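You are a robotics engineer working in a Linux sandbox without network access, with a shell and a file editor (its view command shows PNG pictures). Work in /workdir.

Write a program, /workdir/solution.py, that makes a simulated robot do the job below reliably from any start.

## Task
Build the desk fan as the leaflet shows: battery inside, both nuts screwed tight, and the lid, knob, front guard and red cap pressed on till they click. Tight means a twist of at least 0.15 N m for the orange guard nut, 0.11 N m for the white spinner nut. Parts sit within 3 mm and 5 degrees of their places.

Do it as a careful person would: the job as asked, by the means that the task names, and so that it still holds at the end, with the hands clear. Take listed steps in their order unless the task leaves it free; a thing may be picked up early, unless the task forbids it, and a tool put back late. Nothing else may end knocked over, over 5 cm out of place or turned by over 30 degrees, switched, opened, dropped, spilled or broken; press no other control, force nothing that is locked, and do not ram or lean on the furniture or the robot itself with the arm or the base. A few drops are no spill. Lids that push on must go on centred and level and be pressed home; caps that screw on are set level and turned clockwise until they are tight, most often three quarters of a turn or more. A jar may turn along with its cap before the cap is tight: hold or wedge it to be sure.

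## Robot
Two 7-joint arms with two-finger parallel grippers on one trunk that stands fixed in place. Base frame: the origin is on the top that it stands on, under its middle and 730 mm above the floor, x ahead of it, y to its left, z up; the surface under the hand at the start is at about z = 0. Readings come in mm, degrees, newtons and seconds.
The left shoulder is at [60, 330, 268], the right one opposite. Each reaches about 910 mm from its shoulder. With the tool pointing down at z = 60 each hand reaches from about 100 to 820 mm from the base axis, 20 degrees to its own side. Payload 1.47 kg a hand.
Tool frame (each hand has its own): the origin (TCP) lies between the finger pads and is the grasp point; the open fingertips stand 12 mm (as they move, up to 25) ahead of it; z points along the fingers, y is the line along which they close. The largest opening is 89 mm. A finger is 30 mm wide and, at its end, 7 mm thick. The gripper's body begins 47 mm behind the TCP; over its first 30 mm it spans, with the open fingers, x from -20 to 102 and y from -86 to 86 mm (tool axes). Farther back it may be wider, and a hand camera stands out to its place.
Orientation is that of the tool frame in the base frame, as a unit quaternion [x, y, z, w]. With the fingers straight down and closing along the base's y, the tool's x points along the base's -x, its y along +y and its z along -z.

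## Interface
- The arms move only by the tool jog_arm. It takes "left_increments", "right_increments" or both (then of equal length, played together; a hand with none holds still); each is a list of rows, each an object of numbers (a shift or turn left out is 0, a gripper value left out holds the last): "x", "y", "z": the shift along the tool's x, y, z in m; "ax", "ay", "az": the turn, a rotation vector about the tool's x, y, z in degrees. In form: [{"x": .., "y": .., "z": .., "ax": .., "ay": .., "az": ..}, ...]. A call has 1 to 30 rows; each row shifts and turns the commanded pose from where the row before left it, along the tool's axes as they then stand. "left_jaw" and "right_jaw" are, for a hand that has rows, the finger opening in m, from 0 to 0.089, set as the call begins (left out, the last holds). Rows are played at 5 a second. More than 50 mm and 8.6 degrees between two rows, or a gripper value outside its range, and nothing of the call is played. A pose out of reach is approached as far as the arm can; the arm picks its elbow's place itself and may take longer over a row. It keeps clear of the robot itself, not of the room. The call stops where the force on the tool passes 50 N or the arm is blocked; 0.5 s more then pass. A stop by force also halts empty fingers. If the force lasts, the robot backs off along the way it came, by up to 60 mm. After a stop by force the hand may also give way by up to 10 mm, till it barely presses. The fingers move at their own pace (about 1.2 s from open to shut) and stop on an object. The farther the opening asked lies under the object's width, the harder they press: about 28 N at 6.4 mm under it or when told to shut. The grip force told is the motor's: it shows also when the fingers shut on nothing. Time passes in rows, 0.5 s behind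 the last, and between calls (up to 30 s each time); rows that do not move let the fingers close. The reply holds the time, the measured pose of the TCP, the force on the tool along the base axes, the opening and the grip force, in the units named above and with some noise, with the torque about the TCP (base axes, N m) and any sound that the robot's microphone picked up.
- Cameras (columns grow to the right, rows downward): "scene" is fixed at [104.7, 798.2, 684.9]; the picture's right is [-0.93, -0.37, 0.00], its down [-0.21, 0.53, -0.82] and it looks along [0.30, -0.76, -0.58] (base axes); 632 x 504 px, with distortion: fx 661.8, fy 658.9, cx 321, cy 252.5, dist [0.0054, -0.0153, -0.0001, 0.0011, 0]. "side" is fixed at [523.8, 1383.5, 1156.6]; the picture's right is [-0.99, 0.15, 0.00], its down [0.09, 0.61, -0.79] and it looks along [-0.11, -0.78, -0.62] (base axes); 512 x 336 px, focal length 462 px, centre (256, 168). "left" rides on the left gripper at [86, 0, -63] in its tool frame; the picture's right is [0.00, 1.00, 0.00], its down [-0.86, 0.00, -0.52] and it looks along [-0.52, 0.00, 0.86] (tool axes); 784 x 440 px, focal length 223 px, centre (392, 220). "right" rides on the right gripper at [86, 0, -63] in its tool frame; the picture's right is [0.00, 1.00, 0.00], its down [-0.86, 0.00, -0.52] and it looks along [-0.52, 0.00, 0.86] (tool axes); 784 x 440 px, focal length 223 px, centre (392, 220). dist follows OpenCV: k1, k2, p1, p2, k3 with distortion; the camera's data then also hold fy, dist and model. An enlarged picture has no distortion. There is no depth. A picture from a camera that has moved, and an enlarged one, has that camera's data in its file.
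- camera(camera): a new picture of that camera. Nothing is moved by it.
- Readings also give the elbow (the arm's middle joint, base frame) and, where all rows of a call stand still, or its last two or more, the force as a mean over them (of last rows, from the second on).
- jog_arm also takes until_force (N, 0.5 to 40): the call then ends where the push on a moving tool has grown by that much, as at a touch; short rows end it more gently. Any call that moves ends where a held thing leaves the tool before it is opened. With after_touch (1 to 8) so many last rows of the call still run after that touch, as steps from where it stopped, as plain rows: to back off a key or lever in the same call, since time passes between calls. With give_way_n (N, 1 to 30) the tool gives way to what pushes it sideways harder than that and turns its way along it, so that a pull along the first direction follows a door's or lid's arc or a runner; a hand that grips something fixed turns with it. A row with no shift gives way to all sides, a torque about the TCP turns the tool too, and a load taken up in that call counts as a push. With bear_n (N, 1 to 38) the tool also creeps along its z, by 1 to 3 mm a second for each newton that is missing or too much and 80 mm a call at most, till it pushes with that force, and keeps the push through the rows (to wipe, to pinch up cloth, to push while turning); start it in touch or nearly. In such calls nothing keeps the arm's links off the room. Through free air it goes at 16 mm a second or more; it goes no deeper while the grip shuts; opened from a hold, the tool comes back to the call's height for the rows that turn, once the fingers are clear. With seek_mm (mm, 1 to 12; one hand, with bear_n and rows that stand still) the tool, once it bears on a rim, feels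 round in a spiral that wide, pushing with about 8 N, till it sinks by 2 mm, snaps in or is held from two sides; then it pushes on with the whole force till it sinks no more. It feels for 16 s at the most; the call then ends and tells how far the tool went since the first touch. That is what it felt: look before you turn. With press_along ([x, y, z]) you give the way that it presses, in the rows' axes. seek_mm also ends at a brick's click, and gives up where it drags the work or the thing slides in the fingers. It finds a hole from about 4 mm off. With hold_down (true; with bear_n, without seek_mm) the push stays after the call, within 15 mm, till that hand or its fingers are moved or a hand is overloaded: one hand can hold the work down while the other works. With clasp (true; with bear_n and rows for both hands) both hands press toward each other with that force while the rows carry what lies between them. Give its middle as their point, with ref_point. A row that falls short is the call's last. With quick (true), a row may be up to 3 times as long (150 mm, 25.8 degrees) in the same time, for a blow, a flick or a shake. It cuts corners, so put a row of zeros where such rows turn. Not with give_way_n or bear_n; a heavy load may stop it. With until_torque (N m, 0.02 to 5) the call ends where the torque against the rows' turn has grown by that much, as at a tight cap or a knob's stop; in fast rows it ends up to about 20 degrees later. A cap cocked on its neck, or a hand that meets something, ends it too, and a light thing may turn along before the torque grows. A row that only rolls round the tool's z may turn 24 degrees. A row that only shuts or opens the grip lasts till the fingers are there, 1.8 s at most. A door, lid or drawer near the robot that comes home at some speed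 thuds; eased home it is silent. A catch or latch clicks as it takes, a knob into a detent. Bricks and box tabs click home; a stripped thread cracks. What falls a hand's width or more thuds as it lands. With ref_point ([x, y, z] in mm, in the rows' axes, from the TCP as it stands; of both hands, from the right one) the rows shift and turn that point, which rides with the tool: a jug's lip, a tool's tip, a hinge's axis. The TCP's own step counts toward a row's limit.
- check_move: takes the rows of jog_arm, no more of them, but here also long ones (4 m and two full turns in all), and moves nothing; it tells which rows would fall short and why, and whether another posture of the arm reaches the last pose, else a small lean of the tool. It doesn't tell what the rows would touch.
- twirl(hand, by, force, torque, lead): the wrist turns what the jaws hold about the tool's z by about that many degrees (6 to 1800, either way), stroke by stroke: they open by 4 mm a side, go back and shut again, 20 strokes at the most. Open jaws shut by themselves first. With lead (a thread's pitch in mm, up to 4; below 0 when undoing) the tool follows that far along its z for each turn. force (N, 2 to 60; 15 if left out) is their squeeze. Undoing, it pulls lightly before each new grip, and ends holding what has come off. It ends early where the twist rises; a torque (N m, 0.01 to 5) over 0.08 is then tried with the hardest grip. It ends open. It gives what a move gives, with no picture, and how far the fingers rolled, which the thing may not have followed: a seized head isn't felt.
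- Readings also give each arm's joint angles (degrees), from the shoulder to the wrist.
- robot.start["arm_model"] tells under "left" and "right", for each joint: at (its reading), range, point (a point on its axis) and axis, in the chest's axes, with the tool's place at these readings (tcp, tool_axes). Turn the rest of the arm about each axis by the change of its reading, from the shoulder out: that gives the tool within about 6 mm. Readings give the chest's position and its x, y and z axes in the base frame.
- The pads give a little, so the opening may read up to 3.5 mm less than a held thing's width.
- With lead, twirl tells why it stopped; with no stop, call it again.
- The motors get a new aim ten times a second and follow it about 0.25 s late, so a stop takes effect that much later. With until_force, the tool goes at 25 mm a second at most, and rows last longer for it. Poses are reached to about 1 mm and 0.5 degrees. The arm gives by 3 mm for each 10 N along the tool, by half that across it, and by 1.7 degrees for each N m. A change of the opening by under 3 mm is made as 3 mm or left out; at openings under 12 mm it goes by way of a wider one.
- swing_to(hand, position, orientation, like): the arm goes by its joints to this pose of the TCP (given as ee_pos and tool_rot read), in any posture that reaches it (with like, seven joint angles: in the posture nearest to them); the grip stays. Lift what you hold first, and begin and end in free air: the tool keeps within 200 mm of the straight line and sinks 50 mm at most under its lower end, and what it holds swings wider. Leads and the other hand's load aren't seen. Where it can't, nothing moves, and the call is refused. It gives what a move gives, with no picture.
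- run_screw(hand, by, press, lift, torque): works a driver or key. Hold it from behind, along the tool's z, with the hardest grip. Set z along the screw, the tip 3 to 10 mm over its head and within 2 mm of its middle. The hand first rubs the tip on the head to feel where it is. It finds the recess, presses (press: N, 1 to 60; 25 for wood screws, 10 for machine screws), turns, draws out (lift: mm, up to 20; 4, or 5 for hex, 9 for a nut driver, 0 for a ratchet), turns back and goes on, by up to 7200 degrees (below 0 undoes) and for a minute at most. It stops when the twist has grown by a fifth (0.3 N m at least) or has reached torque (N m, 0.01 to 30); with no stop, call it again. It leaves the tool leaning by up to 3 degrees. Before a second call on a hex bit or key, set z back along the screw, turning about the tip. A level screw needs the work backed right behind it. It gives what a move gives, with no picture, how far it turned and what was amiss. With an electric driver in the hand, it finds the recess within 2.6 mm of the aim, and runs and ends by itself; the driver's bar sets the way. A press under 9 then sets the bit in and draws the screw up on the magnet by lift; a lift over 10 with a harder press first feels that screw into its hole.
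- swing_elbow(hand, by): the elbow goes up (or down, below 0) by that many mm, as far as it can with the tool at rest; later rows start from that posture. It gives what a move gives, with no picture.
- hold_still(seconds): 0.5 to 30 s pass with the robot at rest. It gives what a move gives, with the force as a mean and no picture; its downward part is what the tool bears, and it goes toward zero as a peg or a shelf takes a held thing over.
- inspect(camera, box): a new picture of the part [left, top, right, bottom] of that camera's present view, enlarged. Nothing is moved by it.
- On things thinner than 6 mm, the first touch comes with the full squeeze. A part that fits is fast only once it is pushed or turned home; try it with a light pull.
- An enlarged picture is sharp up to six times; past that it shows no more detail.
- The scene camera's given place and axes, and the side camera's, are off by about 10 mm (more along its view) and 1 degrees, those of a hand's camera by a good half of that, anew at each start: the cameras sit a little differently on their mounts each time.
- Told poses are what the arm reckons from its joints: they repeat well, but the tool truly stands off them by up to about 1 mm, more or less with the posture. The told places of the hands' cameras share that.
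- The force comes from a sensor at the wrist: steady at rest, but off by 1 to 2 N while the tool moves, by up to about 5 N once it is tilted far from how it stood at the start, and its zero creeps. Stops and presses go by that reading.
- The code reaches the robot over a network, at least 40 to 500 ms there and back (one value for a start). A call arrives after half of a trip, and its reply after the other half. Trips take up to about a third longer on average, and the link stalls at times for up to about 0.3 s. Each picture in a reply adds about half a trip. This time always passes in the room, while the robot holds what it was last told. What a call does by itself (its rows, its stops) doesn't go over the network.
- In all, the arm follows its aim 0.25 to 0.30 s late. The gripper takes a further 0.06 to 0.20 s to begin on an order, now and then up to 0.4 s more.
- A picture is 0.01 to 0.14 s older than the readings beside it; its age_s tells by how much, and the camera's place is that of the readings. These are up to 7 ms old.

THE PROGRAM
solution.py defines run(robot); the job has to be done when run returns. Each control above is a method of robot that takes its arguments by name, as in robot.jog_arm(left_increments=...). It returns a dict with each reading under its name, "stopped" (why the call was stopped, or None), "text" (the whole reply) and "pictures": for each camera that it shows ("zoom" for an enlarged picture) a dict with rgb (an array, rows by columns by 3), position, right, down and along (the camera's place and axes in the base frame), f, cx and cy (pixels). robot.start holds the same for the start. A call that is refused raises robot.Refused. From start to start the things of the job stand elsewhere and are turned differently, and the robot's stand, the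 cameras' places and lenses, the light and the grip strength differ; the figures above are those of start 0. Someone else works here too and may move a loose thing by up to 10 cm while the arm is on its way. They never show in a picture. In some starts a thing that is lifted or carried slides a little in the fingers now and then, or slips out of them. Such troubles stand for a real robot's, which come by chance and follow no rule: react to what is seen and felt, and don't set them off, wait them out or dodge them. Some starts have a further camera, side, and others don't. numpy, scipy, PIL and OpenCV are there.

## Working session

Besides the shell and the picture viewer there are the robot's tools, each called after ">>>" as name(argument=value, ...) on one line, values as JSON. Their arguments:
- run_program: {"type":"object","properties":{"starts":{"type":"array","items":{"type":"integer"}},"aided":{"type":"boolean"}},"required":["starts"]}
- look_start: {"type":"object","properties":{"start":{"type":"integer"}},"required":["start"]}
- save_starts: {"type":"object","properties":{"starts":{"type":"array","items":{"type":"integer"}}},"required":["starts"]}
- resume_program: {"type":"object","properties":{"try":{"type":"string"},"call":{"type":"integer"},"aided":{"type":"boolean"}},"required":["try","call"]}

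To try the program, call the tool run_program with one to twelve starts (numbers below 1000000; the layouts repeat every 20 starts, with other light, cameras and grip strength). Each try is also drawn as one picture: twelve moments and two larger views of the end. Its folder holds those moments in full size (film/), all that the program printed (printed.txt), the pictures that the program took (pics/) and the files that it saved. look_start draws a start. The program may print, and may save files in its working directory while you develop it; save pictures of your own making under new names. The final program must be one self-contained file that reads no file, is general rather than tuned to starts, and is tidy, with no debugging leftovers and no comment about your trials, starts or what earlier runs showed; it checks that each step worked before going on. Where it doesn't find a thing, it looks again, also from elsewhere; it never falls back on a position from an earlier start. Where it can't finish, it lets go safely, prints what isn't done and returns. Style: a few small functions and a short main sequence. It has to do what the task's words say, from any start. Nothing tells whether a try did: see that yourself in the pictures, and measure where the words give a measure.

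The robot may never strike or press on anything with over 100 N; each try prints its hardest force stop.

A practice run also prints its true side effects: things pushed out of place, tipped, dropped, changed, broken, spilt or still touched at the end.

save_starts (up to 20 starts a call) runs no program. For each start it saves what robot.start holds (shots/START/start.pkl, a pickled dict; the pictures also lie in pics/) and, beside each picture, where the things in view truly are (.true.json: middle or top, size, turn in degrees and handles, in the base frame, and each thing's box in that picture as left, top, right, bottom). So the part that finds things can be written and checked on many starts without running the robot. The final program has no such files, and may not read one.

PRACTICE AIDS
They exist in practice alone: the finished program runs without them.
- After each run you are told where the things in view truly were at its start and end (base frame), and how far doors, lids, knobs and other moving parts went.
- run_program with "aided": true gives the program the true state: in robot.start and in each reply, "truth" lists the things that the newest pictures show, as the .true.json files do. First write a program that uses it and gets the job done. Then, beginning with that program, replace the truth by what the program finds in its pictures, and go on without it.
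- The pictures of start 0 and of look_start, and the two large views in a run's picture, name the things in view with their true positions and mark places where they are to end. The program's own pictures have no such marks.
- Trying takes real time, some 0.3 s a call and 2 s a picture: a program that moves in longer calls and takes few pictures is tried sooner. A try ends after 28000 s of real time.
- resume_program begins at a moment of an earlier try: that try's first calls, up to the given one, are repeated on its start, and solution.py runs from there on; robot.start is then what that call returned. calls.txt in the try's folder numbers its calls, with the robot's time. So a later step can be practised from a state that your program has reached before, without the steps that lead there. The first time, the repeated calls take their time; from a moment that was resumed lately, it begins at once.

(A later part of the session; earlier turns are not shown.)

```bash
cd /workdir && cat build.sh && cat src/a_geom.py src/b_parts.py
```

```text
#!/bin/bash
# build.sh main [nodebug | state.pkl]
cd /workdir/src
cat a_geom.py b_parts.py c_vision.py d_hand.py $1 > ../solution.py
if [ "$2" != nodebug ]; then cat z_debug.py >> ../solution.py; fi
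if [ -f "/workdir/$2" ]; then echo "_STATE = '$(base64 -w0 /workdir/$2)'" >> ../solution.py; fi
python3 -m py_compile ../solution.py; wc -l ../solution.py
import cv2
import numpy as np
from scipy.optimize import least_squares
from scipy.spatial.transform import Rotation

TRAY_Z = 4.
inv = np.linalg.inv
norm = np.linalg.norm


# ---------------------------------------------------------------- geometry

def frame(xyz=(0, 0, 0), yaw=0., tilt=(0, 0)):
    T = np.eye(4)
    turn = Rotation.from_rotvec([*tilt, 0], degrees=True) * Rotation.from_euler('z', yaw, degrees=True)
    T[:3] = np.c_[turn.as_matrix(), xyz]
    return T


def apply(T, points):
    return np.asarray(points, float) @ T[:3, :3].T + T[:3, 3]


def yaw_of(T):
    return np.degrees(np.arctan2(T[1, 0] - T[0, 1], T[0, 0] + T[1, 1]))


def tilt_of(T):
    return np.degrees(np.arccos(np.clip(T[2, 2], -1, 1)))


def wrap(angle, period=360.):
    return (angle + period / 2) % period - period / 2


# An edge is a row of samples: place, tangent, and a normal that has to face the camera.

def outline(corners, z, seen, n):
    corners = np.asarray(corners, float)
    runs = np.roll(corners, -1, 0) - corners
    xy = (corners[:, None] + np.linspace(.1, .9, n)[:, None] * runs[:, None]).reshape(-1, 2)
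    return edge(xy, np.repeat(runs / norm(runs, axis=1, keepdims=True), n, 0), z, seen)


def edge(xy, along, z, seen):
    zero = np.zeros(len(xy))
    out = np.c_[along[:, 1], -along[:, 0], zero]
    normal = {'near': out, 'far': -out, 'all': out * 0 + [0, 0, 1]}[seen]
    return np.stack([np.c_[xy, zero + z], np.c_[along, zero], normal], 1)


def ring(r, z, seen='all', at=(0, 0), n=60):
    a = np.arange(n) * 2 * np.pi / n
    return edge(at + r * np.c_[np.cos(a), np.sin(a)], np.c_[-np.sin(a), np.cos(a)], z, seen)


def rect(x, y, z, seen='all', at=(0, 0), n=20):
    return outline(np.array([[-x, -y], [x, -y], [x, y], [-x, y]]) / 2 + at, z, seen, n)


def disc(r):
    return lambda x, y: np.hypot(x, y) < r


def band(inner, outer):
    return lambda x, y: abs(np.hypot(x, y) - (inner + outer) / 2) < (outer - inner) / 2


def slab(length, width, at=(0, 0)):
    return lambda x, y: (abs(x - at[0]) < length / 2) & (abs(y - at[1]) < width / 2)


def vanes(x, y):
    r, a = np.hypot(x, y), np.radians(wrap(np.degrees(np.arctan2(y, x)), 120))
    return (r < 14) | (r * abs(np.sin(a)) < np.interp(r * np.cos(a), [12, 45, 62, 71, 72], [7, 22, 20, 9, -1]))


# ---------------------------------------------------------------- the kit
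# Lengths are in mm. Each part has its origin in the middle of its underside.

class Part:
    offset, slack, beyond, clicks, torque = 0., 8., 4., False, None

    def __init__(self, name, colour, shape, level, radius, height, edges, period=0, **fitting):
        self.name, self.colour, self.shape, self.level = name, colour, shape, level
        self.radius, self.height, self.period = radius, height, period
        self.edges = np.concatenate(edges)
        self.__dict__.update(fitting)


BAY, PIN, SHAFT = (-61.5, 22.), (-61.5, -52.), (67.7, 0.)

BASE = Part('base', 'pale', lambda x, y: slab(215, 156)(x, y) & ~slab(62, 68, BAY)(x, y), 33, 133, 162,
            [rect(214.9, 156, 32.5, 'far', n=40), rect(66.8, 72.9, 33.2, 'near', BAY),
             ring(32.8, 103.8, 'far', SHAFT), ring(7, 128, 'all', SHAFT, 20)], period=360)
BATTERY = Part('battery', 'green', slab(70, 37), 14, 40, 19,
               [rect(69.6, 36.2, 17.2, 'far'), rect(69.6, 36.2, 1.5, 'near')], period=180,
               width=37, tips=12, seat=frame((*BAY, 9.2), 90), entry=25, slack=4, beyond=-2.5)
LID = Part('lid', 'pale', slab(80, 74), 8, 55, 19,
           [rect(79.8, 73.8, 7.7, 'far'), rect(79.8, 73.8, 5.5, 'near'), rect(32.5, 10.7, 18.4, n=8)], period=180,
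           width=12, tips=9.5, seat=frame((*BAY, 29), 90), entry=5, clicks=True)
KNOB = Part('knob', 'yellow', disc(14), 12, 14, 17, [ring(13.45, 16.3), ring(13.45, 0, 'near')],
            width=27, tips=5, seat=frame((*PIN, 35)), entry=10, clicks=True)
REAR_GUARD = Part('rear guard', 'pale', band(80, 87), 38, 87, 40,
                  [ring(86.2, 40, n=120), ring(82.2, 40, n=120), ring(32, 3), ring(14.3, 3)],
                  width=4, tips=31, offset=84, seat=frame((*SHAFT, 105)), entry=18)
GUARD_NUT = Part('guard nut', 'orange', band(14, 22), 12, 22, 14, [ring(22, 14), ring(14.2, 14), ring(22, 0, 'near')],
                 width=44, tips=4, seat=frame((*SHAFT, 108)), entry=15, torque=.22)
BLADE = Part('blade', 'blue', vanes, 11, 72, 22, [ring(13.9, 22), ring(3.3, 22, n=24), ring(13.9, 0, 'near')], period=120,
             width=28, tips=15.5, seat=frame((*SHAFT, 128), -90), entry=34)
SPINNER = Part('spinner nut', 'pale', disc(12), 17, 13, 21, [ring(12.9, 16.8), ring(12.9, 0, 'near')],
               width=26, tips=4, seat=frame((*SHAFT, 150)), entry=12, torque=.16)
FRONT_GUARD = Part('front guard', 'blue', band(82, 90), 10, 90, 57,
                   [ring(22, 57), ring(8.45, 57, n=30), ring(90, 12, n=120), ring(82.4, 12, n=120)],
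                   width=44, tips=47.5, seat=frame((*SHAFT, 136)), entry=10, clicks=True)
CAP = Part('red cap', 'red', disc(19), 13, 19, 18, [ring(18.95, 15.6), ring(18.95, 7.1, 'near')],
           width=38, tips=8.5, seat=frame((*SHAFT, 186)), entry=7, clicks=True)
PARTS = [BATTERY, LID, KNOB, REAR_GUARD, GUARD_NUT, BLADE, SPINNER, FRONT_GUARD, CAP]
```

```bash
cd /workdir && cat src/c_vision.py src/d_hand.py
```

```text
# ---------------------------------------------------------------- seeing

HUES = {'red': (2, 11, .5), 'orange': (21, 7, .5), 'yellow': (47, 8, .6), 'green': (137, 30, .33), 'blue': (216, 14, .35)}


class View:
    """A picture together with the pose of the camera that took it."""

    def __init__(self, picture, camera):
        self.camera, self.f = camera, picture['f']
        self.centre = np.array([picture['cx'], picture['cy']]) - .5
        self.rgb = cv2.GaussianBlur(picture['rgb'].astype(np.float32), (0, 0), 1.)
        self.size = np.array(self.rgb.shape[1::-1])

    def project(self, points, nudge=np.eye(4)):
        """Pixels of the points, and how many pixels a millimetre spans there."""
        q = apply(inv(self.camera @ nudge), points)
        scale = self.f / np.maximum(q[..., 2], 1)
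        return q[..., :2] * scale[..., None] + self.centre, scale

    def sample(self, uv):
        return cv2.remap(self.rgb, uv.astype(np.float32), None, cv2.INTER_LINEAR)


def colour_map(rgb, colour):
    """How well each pixel fits a colour, from 0 to 1; 'pale' is any grey brighter than the tray."""
    hue, saturation, value = cv2.split(cv2.cvtColor(rgb / 255, cv2.COLOR_RGB2HSV))
    if colour in HUES:
        middle, spread, least = HUES[colour]
        return ((abs(wrap(hue - middle)) < spread) & (saturation > least) & (value > .1)).astype(np.float32)
    grey = (saturation < .3) & (value > .06)
    tray = np.percentile(value[grey], 15) if grey.any() else 1
    return (grey * np.clip((value / tray - 1.4) / .6, 0, 1)).astype(np.float32)


def spot(view, part, middle, half, z=TRAY_Z, step=2., count=3):
    """Rough poses of a part that stands at height z, found by its shape in a top view; the best first."""
    xs, ys = (np.arange(m - h - part.radius, m + h + part.radius, step) for m, h in zip(middle, np.broadcast_to(half, 2)))
    x, y = np.meshgrid(xs, ys)
    seen = colour_map(view.sample(view.project(np.dstack([x, y, x * 0 + z + part.level]))[0]), part.colour)
    k = int(part.radius / step + 12 / step)
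    grid = np.dstack([*np.meshgrid(*[np.arange(-k, k + 1) * step] * 2), np.zeros((2 * k + 1,) * 2)])
    yaws = np.arange(0, part.period or 1, 5)
    scores = []
    for yaw in yaws:
        inside = part.shape(*apply(frame(yaw=-yaw), grid).transpose(2, 0, 1)[:2])
        away = cv2.distanceTransform((~inside).astype(np.uint8), cv2.DIST_L2, 3) * step
        around = (away > 2) & (away < 12)
        scores.append(cv2.filter2D(seen, -1, inside / inside.sum() - around / around.sum(), borderType=cv2.BORDER_CONSTANT))
    best, turn = np.max(scores, 0), np.argmax(scores, 0)
    found = []
    while len(found) < count and best.max() > .35:
        i = np.unravel_index(best.argmax(), best.shape)
        found.append((best[i], frame([x[i], y[i], z], yaws[turn[i]])))
        best[np.hypot(x - x[i], y - y[i]) < part.radius] = 0
    return found


def trace(view, edges, pose, reach, nudge):
    """Search across each visible edge sample for the picture's edge: samples, pixels, normals, found."""
    points = apply(pose, edges[:, 0])
    uv, scale = view.project(points, nudge)
    facing = (((view.camera @ nudge)[:3, 3] - points) * (edges[:, 2] @ pose[:3, :3].T)).sum(1) > 0
    shown = facing & (abs(uv - view.size / 2) < view.size / 2 - 5).all(1)
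    edges, uv = edges[shown], uv[shown]
    if len(edges) < 8:
        return edges[:0, 0], uv[:0], uv[:0], np.zeros(0, bool)
    along = view.project(apply(pose, edges[:, 0] + .1 * edges[:, 1]), nudge)[0] - uv
    along /= norm(along, axis=1, keepdims=True)
    across = along[:, ::-1] * [1, -1]
    span = np.clip(reach * np.median(scale[shown]), 2.5, 100)
    s = np.arange(-np.ceil(span) - 1, np.ceil(span) + 1.1, .5)
    profile = sum(view.sample((uv + k * along)[:, None] + s[:, None] * across[:, None]) for k in (-3, -1.5, 0, 1.5, 3)) / 5
    slope, s = norm(profile[:, 2:] - profile[:, :-2], axis=2), s[2:-2]
    before, here, after = slope[:, :-2], slope[:, 1:-1], slope[:, 2:]
    merit = (here >= before) * (here >= after) * (here > 2.5) * np.sqrt(here) * np.exp(-(s / span) ** 2)
    at = np.arange(len(uv)), merit.argmax(1)
    offset = s[at[1]] + .25 * (before - after)[at] / np.minimum((before + after - 2 * here)[at], -1e-6)
    return edges[:, 0], uv + offset[:, None] * across, across, merit[at] > 0


def fit(views, edges, pose, slack, reach=3., camera_slack=(0,) * 6):
    """Adjust a pose, and if asked the camera's mount, till the edges lie on those in the pictures.

    The slacks tell how far x, y, z (mm) and the turns about them (degrees) may be off.
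    Returns the pose, the share of the edges that matched, and the mount's correction.
    """
    slack = np.r_[slack, camera_slack].astype(float)
    free, change = slack > 0, np.zeros(12)

    def poses(x):
        change[free] = x
        return pose @ frame(change[:3], change[5], change[3:5]), frame(change[6:9], change[11], change[9:11])

    def misses(x):
        moved, nudge = poses(x)
        out = []
        for view, (points, target, across, found) in zip(views, traces):
            uv, scale = view.project(apply(moved, points[found]), nudge)
            out.append(((uv - target[found]) * across[found]).sum(1) / scale)
        return np.concatenate(out)

    x = change[free]
    for span in np.geomspace(reach, .7, 3 + int(np.sqrt(3 * reach))):
        moved, nudge = poses(x)
        traces = [trace(view, edges, moved, span, nudge) for view in views]
        soft = max(span / 4, .2)
        x = least_squares(lambda x: np.r_[misses(x), x / slack[free] * soft], x, loss='cauchy', f_scale=soft, max_nfev=8).x
    matched = (abs(misses(x)) < .5).sum() / max(sum(len(t[0]) for t in traces), 30)
    return poses(x)[0], matched, poses(x)[1]


# ---------------------------------------------------------------- moving

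FINGERS_DOWN = np.diag([-1., 1., -1., 1.])
SHOULDER = (60., 330.)
TRAVEL_Z = 270.
STILL = [{'z': 0.}]


def tool(xyz, yaw):
    """Fingers down; at yaw 0 they close along y and the camera is on the robot's side."""
    return frame(xyz, yaw) @ FINGERS_DOWN


def raised(pose, by):
    return frame((0, 0, by)) @ pose


def fingertip(opening):
    """How far the fingertips stand ahead of the TCP: they swing on 55 mm links."""
    return np.sqrt(55 ** 2 - (opening / 2 - 9) ** 2) - 30


class Hand:
    def __init__(self, robot, side):
        self.robot, self.side, self.sign = robot, side, 1 if side == 'left' else -1
        self.read(robot.start)
        picture = robot.start['pictures'][side]
        self.lens = picture
        self.told_mount = inv(self.pose) @ self.camera_of(picture)
        self.mount = self.told_mount

    @staticmethod
    def camera_of(picture):
        return np.r_[np.c_[picture['right'], picture['down'], picture['along'], picture['position']], [[0, 0, 0, 1]]]

    def read(self, reply):
        self.pose = frame(reply[self.side + '_ee_pos'])
        self.pose[:3, :3] = Rotation.from_quat(reply[self.side + '_tool_rot']).as_matrix()
        self.width = reply[self.side + '_grip_width']
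        self.force = np.array(reply[self.side + '_wrist_force'])
        self.joints = reply[self.side + '_joint angles']
        return reply

    @property
    def xyz(self):
        return self.pose[:3, 3].copy()

    def heading(self, pose):
        return np.degrees(np.arctan2(pose[1, 3] - self.sign * SHOULDER[1], pose[0, 3] - SHOULDER[0]))

    def wrist(self, pose):
        """How far the wrist is turned from the middle of its range, which ends with the camera facing the shoulder."""
        return wrap(yaw_of(pose @ FINGERS_DOWN) - self.heading(pose) - 180)

    def jog(self, rows, jaw=None, **options):
        if jaw is not None:
            options[self.side + '_jaw'] = float(np.clip(jaw, 0, 89)) / 1000
        return self.read(self.robot.jog_arm(**{self.side + '_increments': rows}, **options))

    def move(self, goal, step=45., jaw=None, settle=2, **options):
        """Go straight to a pose, turning the way round that the wrist allows."""
        joint = self.sign * self.joints[6]
        wrist = joint + wrap(self.wrist(self.pose) - joint)
        turn = self.wrist(goal) - wrist + self.heading(goal) - self.heading(self.pose)
        lean = Rotation.from_matrix((frame(yaw=-turn) @ goal @ inv(self.pose))[:3, :3]).as_rotvec(degrees=True)
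        shift = goal[:3, 3] - self.xyz
        n = int(np.ceil(max(norm(shift) / step, (abs(turn) + norm(lean)) / 8.3, 1)))
        share = np.cumsum(np.r_[0, .4, np.ones(n - 1), .4, .2]) / n
        start = Rotation.from_matrix(self.pose[:3, :3])
        path = [Rotation.from_euler('z', turn * s, degrees=True) * Rotation.from_rotvec(lean * s, degrees=True) * start for s in share]
        steps = [(*a.inv().apply(shift * s / 1000), *(a.inv() * b).as_rotvec(degrees=True))
                 for a, b, s in zip(path, path[1:], np.diff(share))]
        rows = [dict(zip(('x', 'y', 'z', 'ax', 'ay', 'az'), map(float, s))) for s in steps] + STILL * settle
        for first in range(0, len(rows), 30):
            reply = self.jog(rows[first:first + 30], jaw, **options)
            if reply['stopped']:
                break
        return reply

    def align(self, goal, point=(0, 0, 0)):
        """The joints move in small jerks: try again till a point that rides with the tool stands right."""
        for _ in range(5):
            self.move(goal)
            if norm((apply(self.pose, point) - apply(goal, point))[:2]) < .35:
                break

    def travel(self, goal, height=TRAVEL_Z, jaw=None):
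        """Go up, across and down."""
        if self.xyz[2] < height - 5:
            self.move(raised(self.pose, height - self.xyz[2]), settle=0)
        self.move(raised(goal, max(height - goal[2, 3], 0)), jaw=jaw, settle=0 if goal[2, 3] < height else 2)
        if goal[2, 3] < height:
            self.move(goal)

    def grip(self, opening):
        return self.jog(STILL * 8, opening)

    def look(self, part=None, pose=None, margin=10.):
        """A picture of the hand's camera, enlarged round a part if one is given."""
        size = np.array(self.lens['rgb'].shape[1::-1])
        box = np.r_[0, 0, size]
        if part:
            q = apply(inv(self.pose @ self.mount) @ pose, part.edges[:, 0])
            scale = self.lens['f'] / np.maximum(q[:, 2:], 1)
            uv = q[:, :2] * scale + [self.lens['cx'], self.lens['cy']]
            low, high = np.clip((uv - margin * scale).min(0), 0, size), np.clip((uv + margin * scale).max(0), 0, size)
            half = max(((high - low) / size).max(), 1 / 6) * size / 2
            middle = np.clip((low + high) / 2, half, size - half)
            box = np.r_[middle - half, middle + half]
        picture = self.robot.inspect(camera=self.side, box=[int(round(b)) for b in box])['pictures']['zoom']
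        self.pose[:3, :3] = (self.camera_of(picture) @ inv(self.told_mount))[:3, :3]
        return View(picture, self.pose @ self.mount)
```

```bash
cd /workdir && cat src/e_work.py src/z_debug.py src/f_try.py; cat lg.sh dev.py mont.py; ls runs
```

```text
# ---------------------------------------------------------------- the work

ON_TRAY = (10, 10, 0, 0, 0, 10)
IN_HAND = (4, 4, 4, 4, 4, 4)


class Unfinished(Exception):
    pass


def park(hand):
    hand.travel(tool((320, 420 * hand.sign, 290), -90 * hand.sign))


def calibrate(hand, base):
    """See the base from both sides, to learn how the camera truly sits on the hand."""
    views, rough = [], []
    for yaw, side in ((0, 1), (0, -1), (180, -1), (180, 1)):
        hand.move(tool((base[0, 3] + (15 if yaw else -15), base[1, 3] + 70 * side * hand.sign, TRAVEL_Z), yaw))
        views.append(hand.look(BASE, base, 30))
        guess = spot(views[-1], BASE, base[:2, 3], 25, step=3)[0][1]
        rough.append(fit(views[-1:], BASE.edges, guess, (5, 5, 15, 0, 0, 3), 8)[0])
    base = frame([*np.mean(rough, 0)[:2, 3], TRAY_Z], yaw_of(np.mean(rough, 0)))
    shift = frame(np.mean([(base - seen)[:3, 3] @ view.camera[:3, :3] for view, seen in zip(views, rough)], 0))
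    for view in views:
        view.camera = view.camera @ shift
    base, matched, nudge = fit(views, BASE.edges, base, (5, 5, 0, 0, 0, 2), 4, (5, 5, 5, 1, 1, 1))
    hand.mount = hand.mount @ shift @ nudge
    log('CAL', (shift @ nudge)[:3, 3], Rotation.from_matrix(nudge[:3, :3]).as_rotvec(degrees=True))
    return base


def clearance(pose, opening, points):
    """How far the points stay from a hand that comes to a pose along its z."""
    tips, half = fingertip(opening), opening / 2
    # Fingertips, fingers, links, body, the box on its back, and the camera: x from, x to, half width, z of the front.
    boxes = np.array([(-16, 16, half + 7, tips), (-16, 16, half + 14, tips - 8), (-14, 14, half + 25, -12),
                      (-8, 8, 58 + opening / 3, -30), (-38, 38, 52, -44), (-56, 0, 17, -76), (0, 110, 15, -60)])
    x, y, z = apply(inv(pose), points).T[:, :, None]
    outside = np.array([np.maximum(boxes[:, 0] - x, x - boxes[:, 1]), abs(y) - boxes[:, 2], 4 * (z - boxes[:, 3])])
    return (norm(np.maximum(outside, 0), axis=0) + np.minimum(outside.max(0), 0)).min()


class Bench:
    def __init__(self, robot):
        self.robot = robot
        self.hands = [Hand(robot, 'left'), Hand(robot, 'right')]
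        self.active, self.base, self.places = None, None, {}

    def use(self, hand):
        if self.active not in (None, hand):
            park(self.active)
        self.active = hand
        return hand

    def survey(self):
        left, right = self.hands
        park(right)
        for hand in self.hands:
            self.use(hand).travel(tool((320, 0, 290), 0))
            self.base = calibrate(hand, spot(hand.look(), BASE, (350, 0), (200, 400), step=3)[0][1])
        hand.move(tool((self.base[0, 3], self.base[1, 3], 290), 0))
        view = hand.look()
        for part in PARTS:
            self.places[part] = self.recognise(hand, part, view, self.base[:2, 3] + (20, 0), (160, 480))

    def recognise(self, hand, part, view, middle, half):
        for _, guess in spot(view, part, middle, half):
            pose, matched, _ = fit([hand.look(part, guess)], part.edges, guess, ON_TRAY, 4)
            if matched > .6:
                return pose if part.period else frame(pose[:3, 3], yaw_of(self.base))

    def obstacles(self, but):
        things = [(BASE, self.base), *self.places.items()]
        wall = apply(self.base, [(215, y, 100) for y in range(-500, 600, 10)])
        return np.concatenate([wall] + [apply(pose, part.edges[:, 0]) for part, pose in things if part is not but and pose is not None])

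    def merit(self, hand, part, pose):
        room = clearance(pose, part.width + 14, self.obstacles(part))
        return min(room, 15) + min(room, 40) / 10 - max(abs(hand.wrist(pose)) - 110, 0) / 2 - abs(hand.wrist(pose)) / 100

    def grasp(self, hand, part):
        """The best pose of the tool in the part's frame."""
        height = part.tips + fingertip(part.width)
        turns = np.arange(0, 360, 180 if part.period == 180 else 60 if part.period else 15) + (0 if part.period != 120 else 0)
        grasps = [frame(yaw=a) @ tool((0, side * part.offset, height), 0) for a in turns for side in (1, -1)]
        seats = [self.base @ part.seat @ frame(yaw=a) for a in range(0, 360, part.period or 360)]
        return max(grasps, key=lambda g: self.merit(hand, part, self.places[part] @ g) + max(self.merit(hand, part, s @ g) for s in seats) / 2)

    def pick(self, hand, part):
        for _ in range(4):
            grasp = self.grasp(hand, part)
            hand.travel(raised(self.places[part] @ grasp, 45), jaw=part.width + 14)
            pose, matched, _ = fit([hand.look(part, self.places[part])], part.edges, self.places[part], ON_TRAY[:5] + (part.period and 10,), 4)
            if matched > .45:
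                break
            hand.move(raised(hand.pose, TRAVEL_Z - hand.xyz[2]))
            self.places[part] = self.recognise(hand, part, hand.look(), self.places[part][:2, 3], 130)
        hand.align(raised(pose @ grasp, part.height - part.tips + 4))
        hand.move(pose @ grasp, until_force=5)
        fit([hand.look(part, pose)], part.edges, pose, IN_HAND, 2)
        hand.grip(part.width - 7)
        held = inv(hand.pose) @ pose
        hand.move(raised(hand.pose, 30))
        return self.in_hand(hand, part, held)

    def in_hand(self, hand, part, held):
        view = hand.look(part, hand.pose @ held)
        pose, matched, _ = fit([view], part.edges, hand.pose @ held, IN_HAND[:5] + (part.period and 4,), 3)
        return inv(hand.pose) @ pose

    def offer(self, hand, part, held):
        turns = range(0, 360, part.period or 15)
        turn = max(turns, key=lambda a: self.merit(hand, part, self.base @ part.seat @ frame(yaw=a) @ inv(held)) - 3 * (a > 0))
        seat = part.seat @ frame(yaw=turn)
        hand.travel(raised(self.base @ seat @ inv(held), part.entry + 20))
        self.base, matched, _ = fit([hand.look(BASE, self.base)], BASE.edges, self.base, (3, 3, 0, 0, 0, 2), 3)
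        assert matched > .3
        held = self.in_hand(hand, part, held)
        goal = self.base @ seat @ inv(held)
        hand.align(raised(goal, part.entry + 3), held[:3, 3])
        return goal, held

    def set_aside(self, part):
        hand = self.use(self.hands[0 if self.places[part][1, 3] > self.base[1, 3] else 1])
        log('===== aside', part.name)
        held = self.pick(hand, part)
        spots = apply(self.base, [(x, y * hand.sign, 0) for x in range(-80, 141, 10) for y in range(110, 341, 10)])
        points = np.r_[self.obstacles(part), apply(self.base, ring(130, 0, at=SHAFT)[:, 0])]
        room = norm(spots[:, None, :2] - points[:, :2], axis=2).min(1)
        room[norm(spots[:, :2] - apply(self.base, (*SHAFT, 0))[:2], axis=1) < 130] = 0
        for other, pose in self.places.items():
            room[norm(spots[:, :2] - pose[:2, 3], axis=1) < other.radius] = 0
        place = max((frame(spots[room.argmax()], a) for a in range(0, 360, 15)), key=lambda p: self.merit(hand, part, p @ inv(held)))
        hand.travel(raised(place @ inv(held), 10))
        hand.move(raised(place @ inv(held), -3), step=3, until_force=4)
        hand.grip(part.width + part.slack)
        hand.move(raised(hand.pose, 25), step=10, settle=0)
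        self.places[part] = frame(place[:3, 3], yaw_of(self.base))

    def install(self, part):
        hand = self.use(self.hands[0 if self.places[part][1, 3] > self.base[1, 3] else 1])
        log('=====', part.name)
        held = self.pick(hand, part)
        goal, held = self.offer(hand, part, held)
        hand.move(raised(goal, -part.beyond), step=3, until_force=4)
        gap = lambda: hand.xyz[2] - goal[2, 3]
        log('gap', gap())
        if part.torque:
            self.in_hand(hand, part, held)
            checkpoint(self)
            raise Unfinished()
        if part.clicks or gap() > 4:
            hand.jog(STILL * 3, bear_n=35 if part.clicks else 10, seek_mm=4)
            log('gap', gap())
        self.in_hand(hand, part, held)
        if gap() < -part.beyond:
            hand.move(raised(goal, -part.beyond))
        hand.grip(part.width + part.slack)
        hand.move(raised(hand.pose, 25), step=10, settle=0)
        hand.move(raised(hand.pose, 25), jaw=part.width + 30)
        self.places[part] = self.base @ part.seat
        fit([hand.look(part, self.places[part])], part.edges, goal @ held, (2, 2, 6, 3, 3, 3), 4)


def run(robot):
    bench = resume(robot)
    if not bench:
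        bench = Bench(robot)
        bench.survey()
        checkpoint(bench)
    bench.set_aside(GUARD_NUT)
    bench.set_aside(SPINNER)
    checkpoint(bench)
    for part in PARTS[3:5]:
        bench.install(part)
        checkpoint(bench)


# ================================================================ DEBUG (not in the final build)
import pickle, time as _time
np.set_printoptions(precision=2, suppress=True, linewidth=220)
_LOG = open('log.txt', 'w')
_N = {'call': 0, 'pic': 0, 'clock': 0}
def log(*a):
    print(f"[{_N['call']:3d} {_N['clock']:5.0f}s]", *a, file=_LOG, flush=True)
def ps(T):
    r = Rotation.from_matrix((T @ inv(frame(yaw=yaw_of(T))))[:3, :3]).as_rotvec(degrees=True)
    return f"{T[:3, 3]} yaw {yaw_of(T):.1f} tilt {r[:2]}"
class _Robot:
    def __init__(s, r): s._r = r; s.start = r.start; s.Refused = r.Refused
    def __getattr__(s, name):
        f = getattr(s._r, name)
        def call(**k):
            _N['call'] += 1
            try: rep = f(**k)
            except s._r.Refused as e:
                log('REFUSED', name, e); raise
            if 'clock' in rep:
                _N['clock'] = rep['clock']
                side = k.get('hand') or ('left' if 'left_increments' in k else 'right')
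                std = ('clock', 'left_', 'right_', 'chest', 'left joints', 'right joints')
                extra = [l for l in rep['text'].split('\n') if not l.startswith(std) and l != rep['stopped']]
                opts = {a: (round(b, 4) if isinstance(b, float) else b) for a, b in k.items() if 'increments' not in a}
                T = np.eye(4); T[:3, :3] = Rotation.from_quat(rep[side + '_tool_rot']).as_matrix()
                log(name[:5], side[0], opts or '', '->', rep[side + '_ee_pos'], f"y{yaw_of(T @ FINGERS_DOWN):.1f} t{tilt_of(T @ FINGERS_DOWN):.1f} j7 {rep[side + '_joint angles'][6]:.0f}", 'w', rep[side + '_grip_width'], rep[side + '_grip_force'],
                    'F', rep[side + '_wrist_force'], 'M', rep[side + '_torque'], (rep['stopped'] or '').replace('the force on the tool changed by as much as was asked', 'TOUCH').split('; the commanded')[0], extra or '')
            if rep.get('truth'): _N['truth'] = rep['truth']
            return rep
        return call
_fit = fit
def fit(views, edges, pose, *a, **k):
    out = _fit(views, edges, pose, *a, **k)
    name = next((p.name for p in [BASE] + PARTS if p.edges is edges), 'x')
    for v in views:
        im = np.ascontiguousarray(v.rgb[:, :, ::-1].astype(np.uint8))
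        pts, target, across, found = trace(v, edges, out[0], .7, out[2])
        if len(pts):
            uv, sc = v.project(apply(out[0], pts), out[2])
            ok = found & (abs(((uv - target) * across).sum(1) / sc) < .5)
            for (u, w), o in zip(uv, ok): cv2.circle(im, (int(u * 8), int(w * 8)), 12, (0, 255, 0) if o else (255, 0, 255), -1, cv2.LINE_AA, 3)
        _N['pic'] += 1
        cv2.imwrite(f"f{_N['pic']:03d}_c{_N['call']}_{name.replace(' ', '')}.jpg", im, [cv2.IMWRITE_JPEG_QUALITY, 80])
    log(f"   fit f{_N['pic']:03d}", name, ps(out[0]), f'q {out[1]:.2f}', 'moved', out[0][:3, 3] - pose[:3, 3])
    return out
_look = Hand.look
_CAMS = {}
def _look2(self, *a, **k):
    v = _look(self, *a, **k)
    _CAMS[_N['call']] = (self.side, v.camera, self.pose.copy(), self.width)
    pickle.dump(_CAMS, open('cams.pkl', 'wb'))
    return v
Hand.look = _look2
_run = run
def run(robot):
    t = _time.time()
    try: _run(_Robot(robot))
    finally: log('END real', round(_time.time() - t))

def checkpoint(b):
    st = dict(base=b.base, places={p.name: v for p, v in b.places.items()}, active=b.hands.index(b.active),
              hands=[(h.told_mount, h.mount, {k: (v if k != 'rgb' else v.shape) for k, v in h.lens.items() if k in ('rgb', 'f', 'cx', 'cy')}) for h in b.hands], call=_N['call'])
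    pickle.dump(st, open(f"state_{_N['call']}.pkl", 'wb'))
    log('CHECKPOINT', _N['call'])
_STATE = None
def resume(robot):
    if not _STATE: return None
    import base64
    st = pickle.loads(base64.b64decode(_STATE))
    _N['call'] = st['call']
    b = Bench.__new__(Bench); b.robot = robot; b.hands = []
    rep = robot._r.hold_still(seconds=.5); _N['call'] += 1
    for side, (told, mount, lens) in zip(('left', 'right'), st['hands']):
        h = Hand.__new__(Hand); h.robot, h.side, h.sign = robot, side, 1 if side == 'left' else -1
        h.read(rep); h.told_mount, h.mount, h.lens = told, mount, dict(lens, rgb=np.zeros(lens['rgb'], np.uint8)); b.hands.append(h)
    b.base, b.active = st['base'], b.hands[st['active']]
    b.places = {p: st['places'][p.name] for p in PARTS}
    return b

def run(robot):
    b = resume(robot); h = b.hands[1]; part = SPINNER
    pose = frame((400.8, -49.5, 160.6))
    for i in range(8):
        r = h.read(robot.twirl(hand='right', by=720, lead=1., torque=.16))
        pose = fit([h.look(part, pose)], part.edges, pose, (2, 2, 4, 2, 2, 0), 3)[0]
        if r['stopped']: break
    b.places[SPINNER] = b.base @ SPINNER.seat
    h.move(raised(h.pose, 40))
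    h.look()
    checkpoint(b)
    b.install(FRONT_GUARD); checkpoint(b)
    b.install(CAP); checkpoint(b)
    park(h)
#!/bin/bash
# lg.sh run [from-call] : the log without plain moves
d=$(ls -d /workdir/runs/$1* | head -1)
grep -v "jog_a .  -> .*F \[.\{0,22\}\] M \[[^]]*\]  $" $d/log.txt | awk -v n=${2:-0} -v m=${3:-9999} '{c=substr($0,2,3)+0; if (c>=n && c<=m) print}' | sed -e "s/jog_a //; s/left_jaw/jaw/; s/right_jaw/jaw/; s/stopped in row/row/; s/ (left hand)//; s/ (right hand)//; s/'//g; s/  */ /g" | cut -c1-${4:-330}
import glob,json,pickle,sys,os
import numpy as np,cv2
src=''.join(open('/workdir/src/'+f).read() for f in ('a_geom.py','b_parts.py','c_vision.py','d_hand.py'))
exec(src)
np.set_printoptions(precision=2, suppress=True, linewidth=200)
def rundir(r): return sorted(glob.glob(f'/workdir/runs/{r}*'))[0]
def load(r):
    """views by call number"""
    d=rundir(r); cams=pickle.load(open(d+'/cams.pkl','rb')); fs=sorted(glob.glob(d+'/pics/*_zoom.png'))
    fs=fs[len(fs)-len(cams):]
    out={}
    for (c,(side,cam,pose,w)),f in zip(sorted(cams.items()),fs):
        j=json.load(open(f[:-4]+'.json'))
        pic=dict(rgb=cv2.imread(f)[:,:,::-1],f=j['f'],cx=j['cx'],cy=j['cy'])
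        v=View(pic,cam); v.side,v.tool,v.width,v.file,v.pic=side,pose,w,f,pic
        out[c]=v
    return out
def ps(T):
    r = Rotation.from_matrix((T @ inv(frame(yaw=yaw_of(T))))[:3, :3]).as_rotvec(degrees=True)
    return f"{T[:3, 3]} yaw {yaw_of(T):.1f} tilt {r[:2]}"
import sys,cv2,numpy as np,glob,os
def mont(files,out,cols=2,w=784,alpha=1.0,flip=False):
    ims=[]
    for f in files:
        im=cv2.imread(f) if isinstance(f,str) else f
        if flip: im=im[::-1,::-1]
        h=int(w*440/784)
        s=min(w/im.shape[1],h/im.shape[0])
        im=cv2.resize(im,(int(im.shape[1]*s),int(im.shape[0]*s)),interpolation=cv2.INTER_AREA)
        c=np.zeros((h,w,3),np.uint8); c[:im.shape[0],:im.shape[1]]=cv2.convertScaleAbs(im,alpha=alpha)
        if isinstance(f,str): cv2.putText(c,os.path.basename(f)[:-4],(5,18),0,0.6,(0,255,255),2)
        ims.append(c)
    while len(ims)%cols: ims.append(np.zeros_like(ims[0]))
    cv2.imwrite(out,np.vstack([np.hstack(ims[i:i+cols]) for i in range(0,len(ims),cols)]))
def zooms(run): return sorted(glob.glob(f'runs/{run}*/pics/*_zoom.png'))
002_start0
003_start0
004_start0
005_start0
005_start1
005_start13
005_start16
005_start3
005_start4
005_start5
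005_start8
006_start0
007_start0
008_start0
009_start0
010_start0
011_start0
012_start0
013_start0
014_start0
015_start0
016_start0
017_start0
018_start0
019_start0
```

```bash
cd /workdir && ls; ls shots | head -30; ./lg.sh 019 | tail -60
```

```text
__pycache__
build.sh
col.py
dev.py
g1.py
g2.py
g3.py
g4.py
geo.py
lg.sh
lib0.py
mont.py
pics
prm_l0.json
prm_r0.json
runs
shots
solution.py
src
start0
t_vis.py
v
0
1
10
11
12
13
14
15
16
17
18
19
2
3
4
5
6
7
8
9
[297 739s] twirl r {hand: right, by: 720, lead: 1.0, torque: 0.16} -> [401.0, -49.5, 186.4] y135.2 t2.1 j7 85 w 39.1 0.0 F [0.2, -0.1, 0.5] M [0.03, 0.04, -0.01] [fingers rolled: 720.0, strokes: 5]
[298 739s] fit f001 spinner nut [400.83 -49.72 158.66] yaw 0.0 tilt [1.11 0.93] q 0.98 moved [ 0.03 -0.22 -1.94]
[299 791s] twirl r {hand: right, by: 720, lead: 1.0, torque: 0.16} -> [401.5, -49.3, 183.8] y136.0 t2.5 j7 85 w 38.9 0.0 F [0.3, -0.3, 0.5] M [0.06, 0.03, -0.01] [fingers rolled: 720.0, strokes: 5]
[300 791s] fit f002 spinner nut [400.91 -49.59 156.96] yaw 0.0 tilt [0.75 1.39] q 0.98 moved [ 0.08 0.13 -1.71]
[301 851s] twirl r {hand: right, by: 720, lead: 1.0, torque: 0.16} -> [401.5, -49.5, 181.2] y-157.7 t2.1 j7 18 w 39.7 0.0 F [0.5, 0.0, 0.6] M [0.0, 0.06, -0.01] the twist at the wrist rose to the torque asked for [fingers rolled: 676.0, strokes: 6, stopped: the twist at the wrist rose to the torque asked for]
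[302 851s] fit f003 spinner nut [400.58 -50.23 154.74] yaw 0.0 tilt [0.17 1.62] q 0.94 moved [-0.33 -0.64 -2.22]
[304 853s] CHECKPOINT 304
[304 853s] ===== front guard
[306 858s] r {jaw: 0.058} -> [413.6, -332.3, 270.9] y179.7 t0.5 j7 1 w 57.7 0.1 F [0.1, 0.3, 0.1] M [-0.04, 0.01, -0.02] 
[308 860s] fit f004 front guard [ 415.6 -331.9 4. ] yaw -0.0 tilt [0. 0.] q 0.92 moved [ 0.35 -0.11 0. ]
[310 863s] r {until_force: 5} -> [416.4, -331.4, 75.1] y179.8 t0.1 j7 0 w 57.7 0.0 F [-0.2, -0.2, 0.7] M [0.03, -0.02, -0.02] 
[311 863s] fit f005 front guard [ 416.05 -331.8 4.67] yaw 0.6 tilt [ 0.02 -0.17] q 0.84 moved [0.45 0.09 0.67]
[312 866s] r {jaw: 0.037} -> [416.4, -331.4, 75.2] y179.8 t0.2 j7 0 w 44.1 27.3 F [-0.3, -0.3, 0.5] M [-0.09, 0.02, -0.05] 
[314 868s] fit f006 front guard [ 415.67 -331.47 35.04] yaw 0.0 tilt [ 0.05 -0.21] q 0.82 moved [0.58 0.48 0.63]
[318 874s] fit f007 base [331.2 -49.94 4. ] yaw 0.2 tilt [0. 0.] q 0.49 moved [-1.64 0.13 0. ]
[319 874s] fit f008 front guard [400.6 -50.19 169.73] yaw 0.1 tilt [0.17 0.01] q 0.85 moved [ 0.01 -0.01 -0.01]
[321 878s] r {until_force: 4} -> [400.8, -49.8, 214.6] y179.9 t0.2 j7 38 w 44.1 27.4 F [2.1, 1.3, 0.8] M [-0.03, -0.11, -0.01] row 7: TOUCH 
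[321 878s] gap 4.02513829834399
[322 891s] r {bear_n: 35, seek_mm: 4} -> [404.4, -56.2, 212.6] y179.7 t0.7 j7 37 w 44.1 27.3 F [1.2, 0.5, 1.0] M [-0.08, 0.01, -0.07] row 3: it sank and bears again, or is held from two sides [the right tool went since the first touch: [3.6, -6.5, -1.7], heard: snap]
[322 891s] gap 2.0251382983439896
[323 891s] fit f009 front guard [403.88 -56.19 142.67] yaw -0.1 tilt [ 0.02 -0.2 ] q 0.84 moved [0.7 0.29 0.63]
[324 894s] r {jaw: 0.052} -> [404.4, -56.2, 212.6] y179.7 t0.7 j7 37 w 51.9 0.1 F [-0.3, 0.6, 0.5] M [-0.1, -0.05, -0.02] 
[326 897s] r {jaw: 0.074} -> [404.9, -56.4, 262.9] y179.7 t0.6 j7 36 w 73.9 0.0 F [0.2, 0.0, 0.6] M [0.0, 0.02, -0.02] 
[327 897s] fit f010 front guard [399.09 -51.39 138.38] yaw -3.3 tilt [-3.64 -0.38] q 0.54 moved [ 0.19 -1.71 -1.62]
[327 897s] CHECKPOINT 327
[327 897s] ===== red cap
[329 902s] r {jaw: 0.052} -> [263.4, -360.4, 269.5] y179.9 t0.3 j7 0 w 51.9 0.1 F [0.1, 0.1, 0.3] M [-0.02, 0.03, -0.02] 
[331 904s] fit f011 red cap [ 263.43 -359.92 4. ] yaw -0.0 tilt [0. 0.] q 1.00 moved [0.18 0.27 0. ]
[337 914s] r {until_force: 5} -> [263.6, -359.6, 36.3] y179.9 t0.2 j7 6 w 51.9 0.1 F [-0.1, 0.0, 0.7] M [0.01, -0.02, -0.02] 
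[338 914s] fit f012 red cap [ 262.95 -360.01 3.73] yaw 0.0 tilt [-0.32 0.74] q 1.00 moved [-0.49 -0.09 -0.27]
[339 918s] r {jaw: 0.031} -> [263.7, -359.6, 36.4] y179.9 t0.3 j7 6 w 37.1 21.1 F [-0.2, 0.2, 0.8] M [0.0, -0.01, -0.02] 
[341 919s] fit f013 red cap [ 261.89 -359.58 33.46] yaw 0.0 tilt [0.26 1.26] q 0.99 moved [-1.03 0.36 -0.84]
[345 926s] fit f014 base [331.19 -51.18 4. ] yaw 1.4 tilt [0. 0.] q 0.37 moved [-0.02 -1.25 0. ]
[346 926s] fit f015 red cap [398.05 -49.43 217.24] yaw 0.3 tilt [0.6 0.17] q 0.95 moved [-0.04 0.03 -0.01]
[350 933s] r {until_force: 4} -> [398.8, -49.4, 231.7] y-178.7 t1.6 j7 38 w 37.1 21.7 F [0.1, -0.1, 1.0] M [0.0, 0.04, -0.01] row 4: TOUCH 
[350 933s] gap 8.433524300397494
[351 950s] r {bear_n: 35, seek_mm: 4} -> [399.1, -49.9, 231.6] y-178.7 t1.3 j7 38 w 37.1 21.8 F [-0.2, 3.0, 7.7] M [0.1, 0.0, 0.0] [the right tool went since the first touch: [0.0, -0.7, -0.1]]
[351 950s] gap 8.3335243003975
[352 950s] fit f016 red cap [398.5 -49.92 198.63] yaw 1.4 tilt [0.54 1.05] q 0.95 moved [0.13 0.03 0.3 ]
[353 954s] r {jaw: 0.046} -> [398.9, -50.0, 231.6] y-178.7 t1.3 j7 38 w 46.1 0.1 F [0.3, 0.0, 0.6] M [0.01, 0.04, -0.02] 
[355 957s] r {jaw: 0.068} -> [399.3, -52.0, 277.4] y-178.7 t1.5 j7 37 w 67.9 0.0 F [-0.2, 0.1, 0.3] M [-0.02, -0.03, -0.01] 
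[356 957s] fit f017 red cap [398.34 -50.04 199.12] yaw 1.6 tilt [ 0.27 13.48] q 0.95 moved [-0.53 -0.54 9.12]
[356 957s] CHECKPOINT 356
[357 961s] END real 426
```

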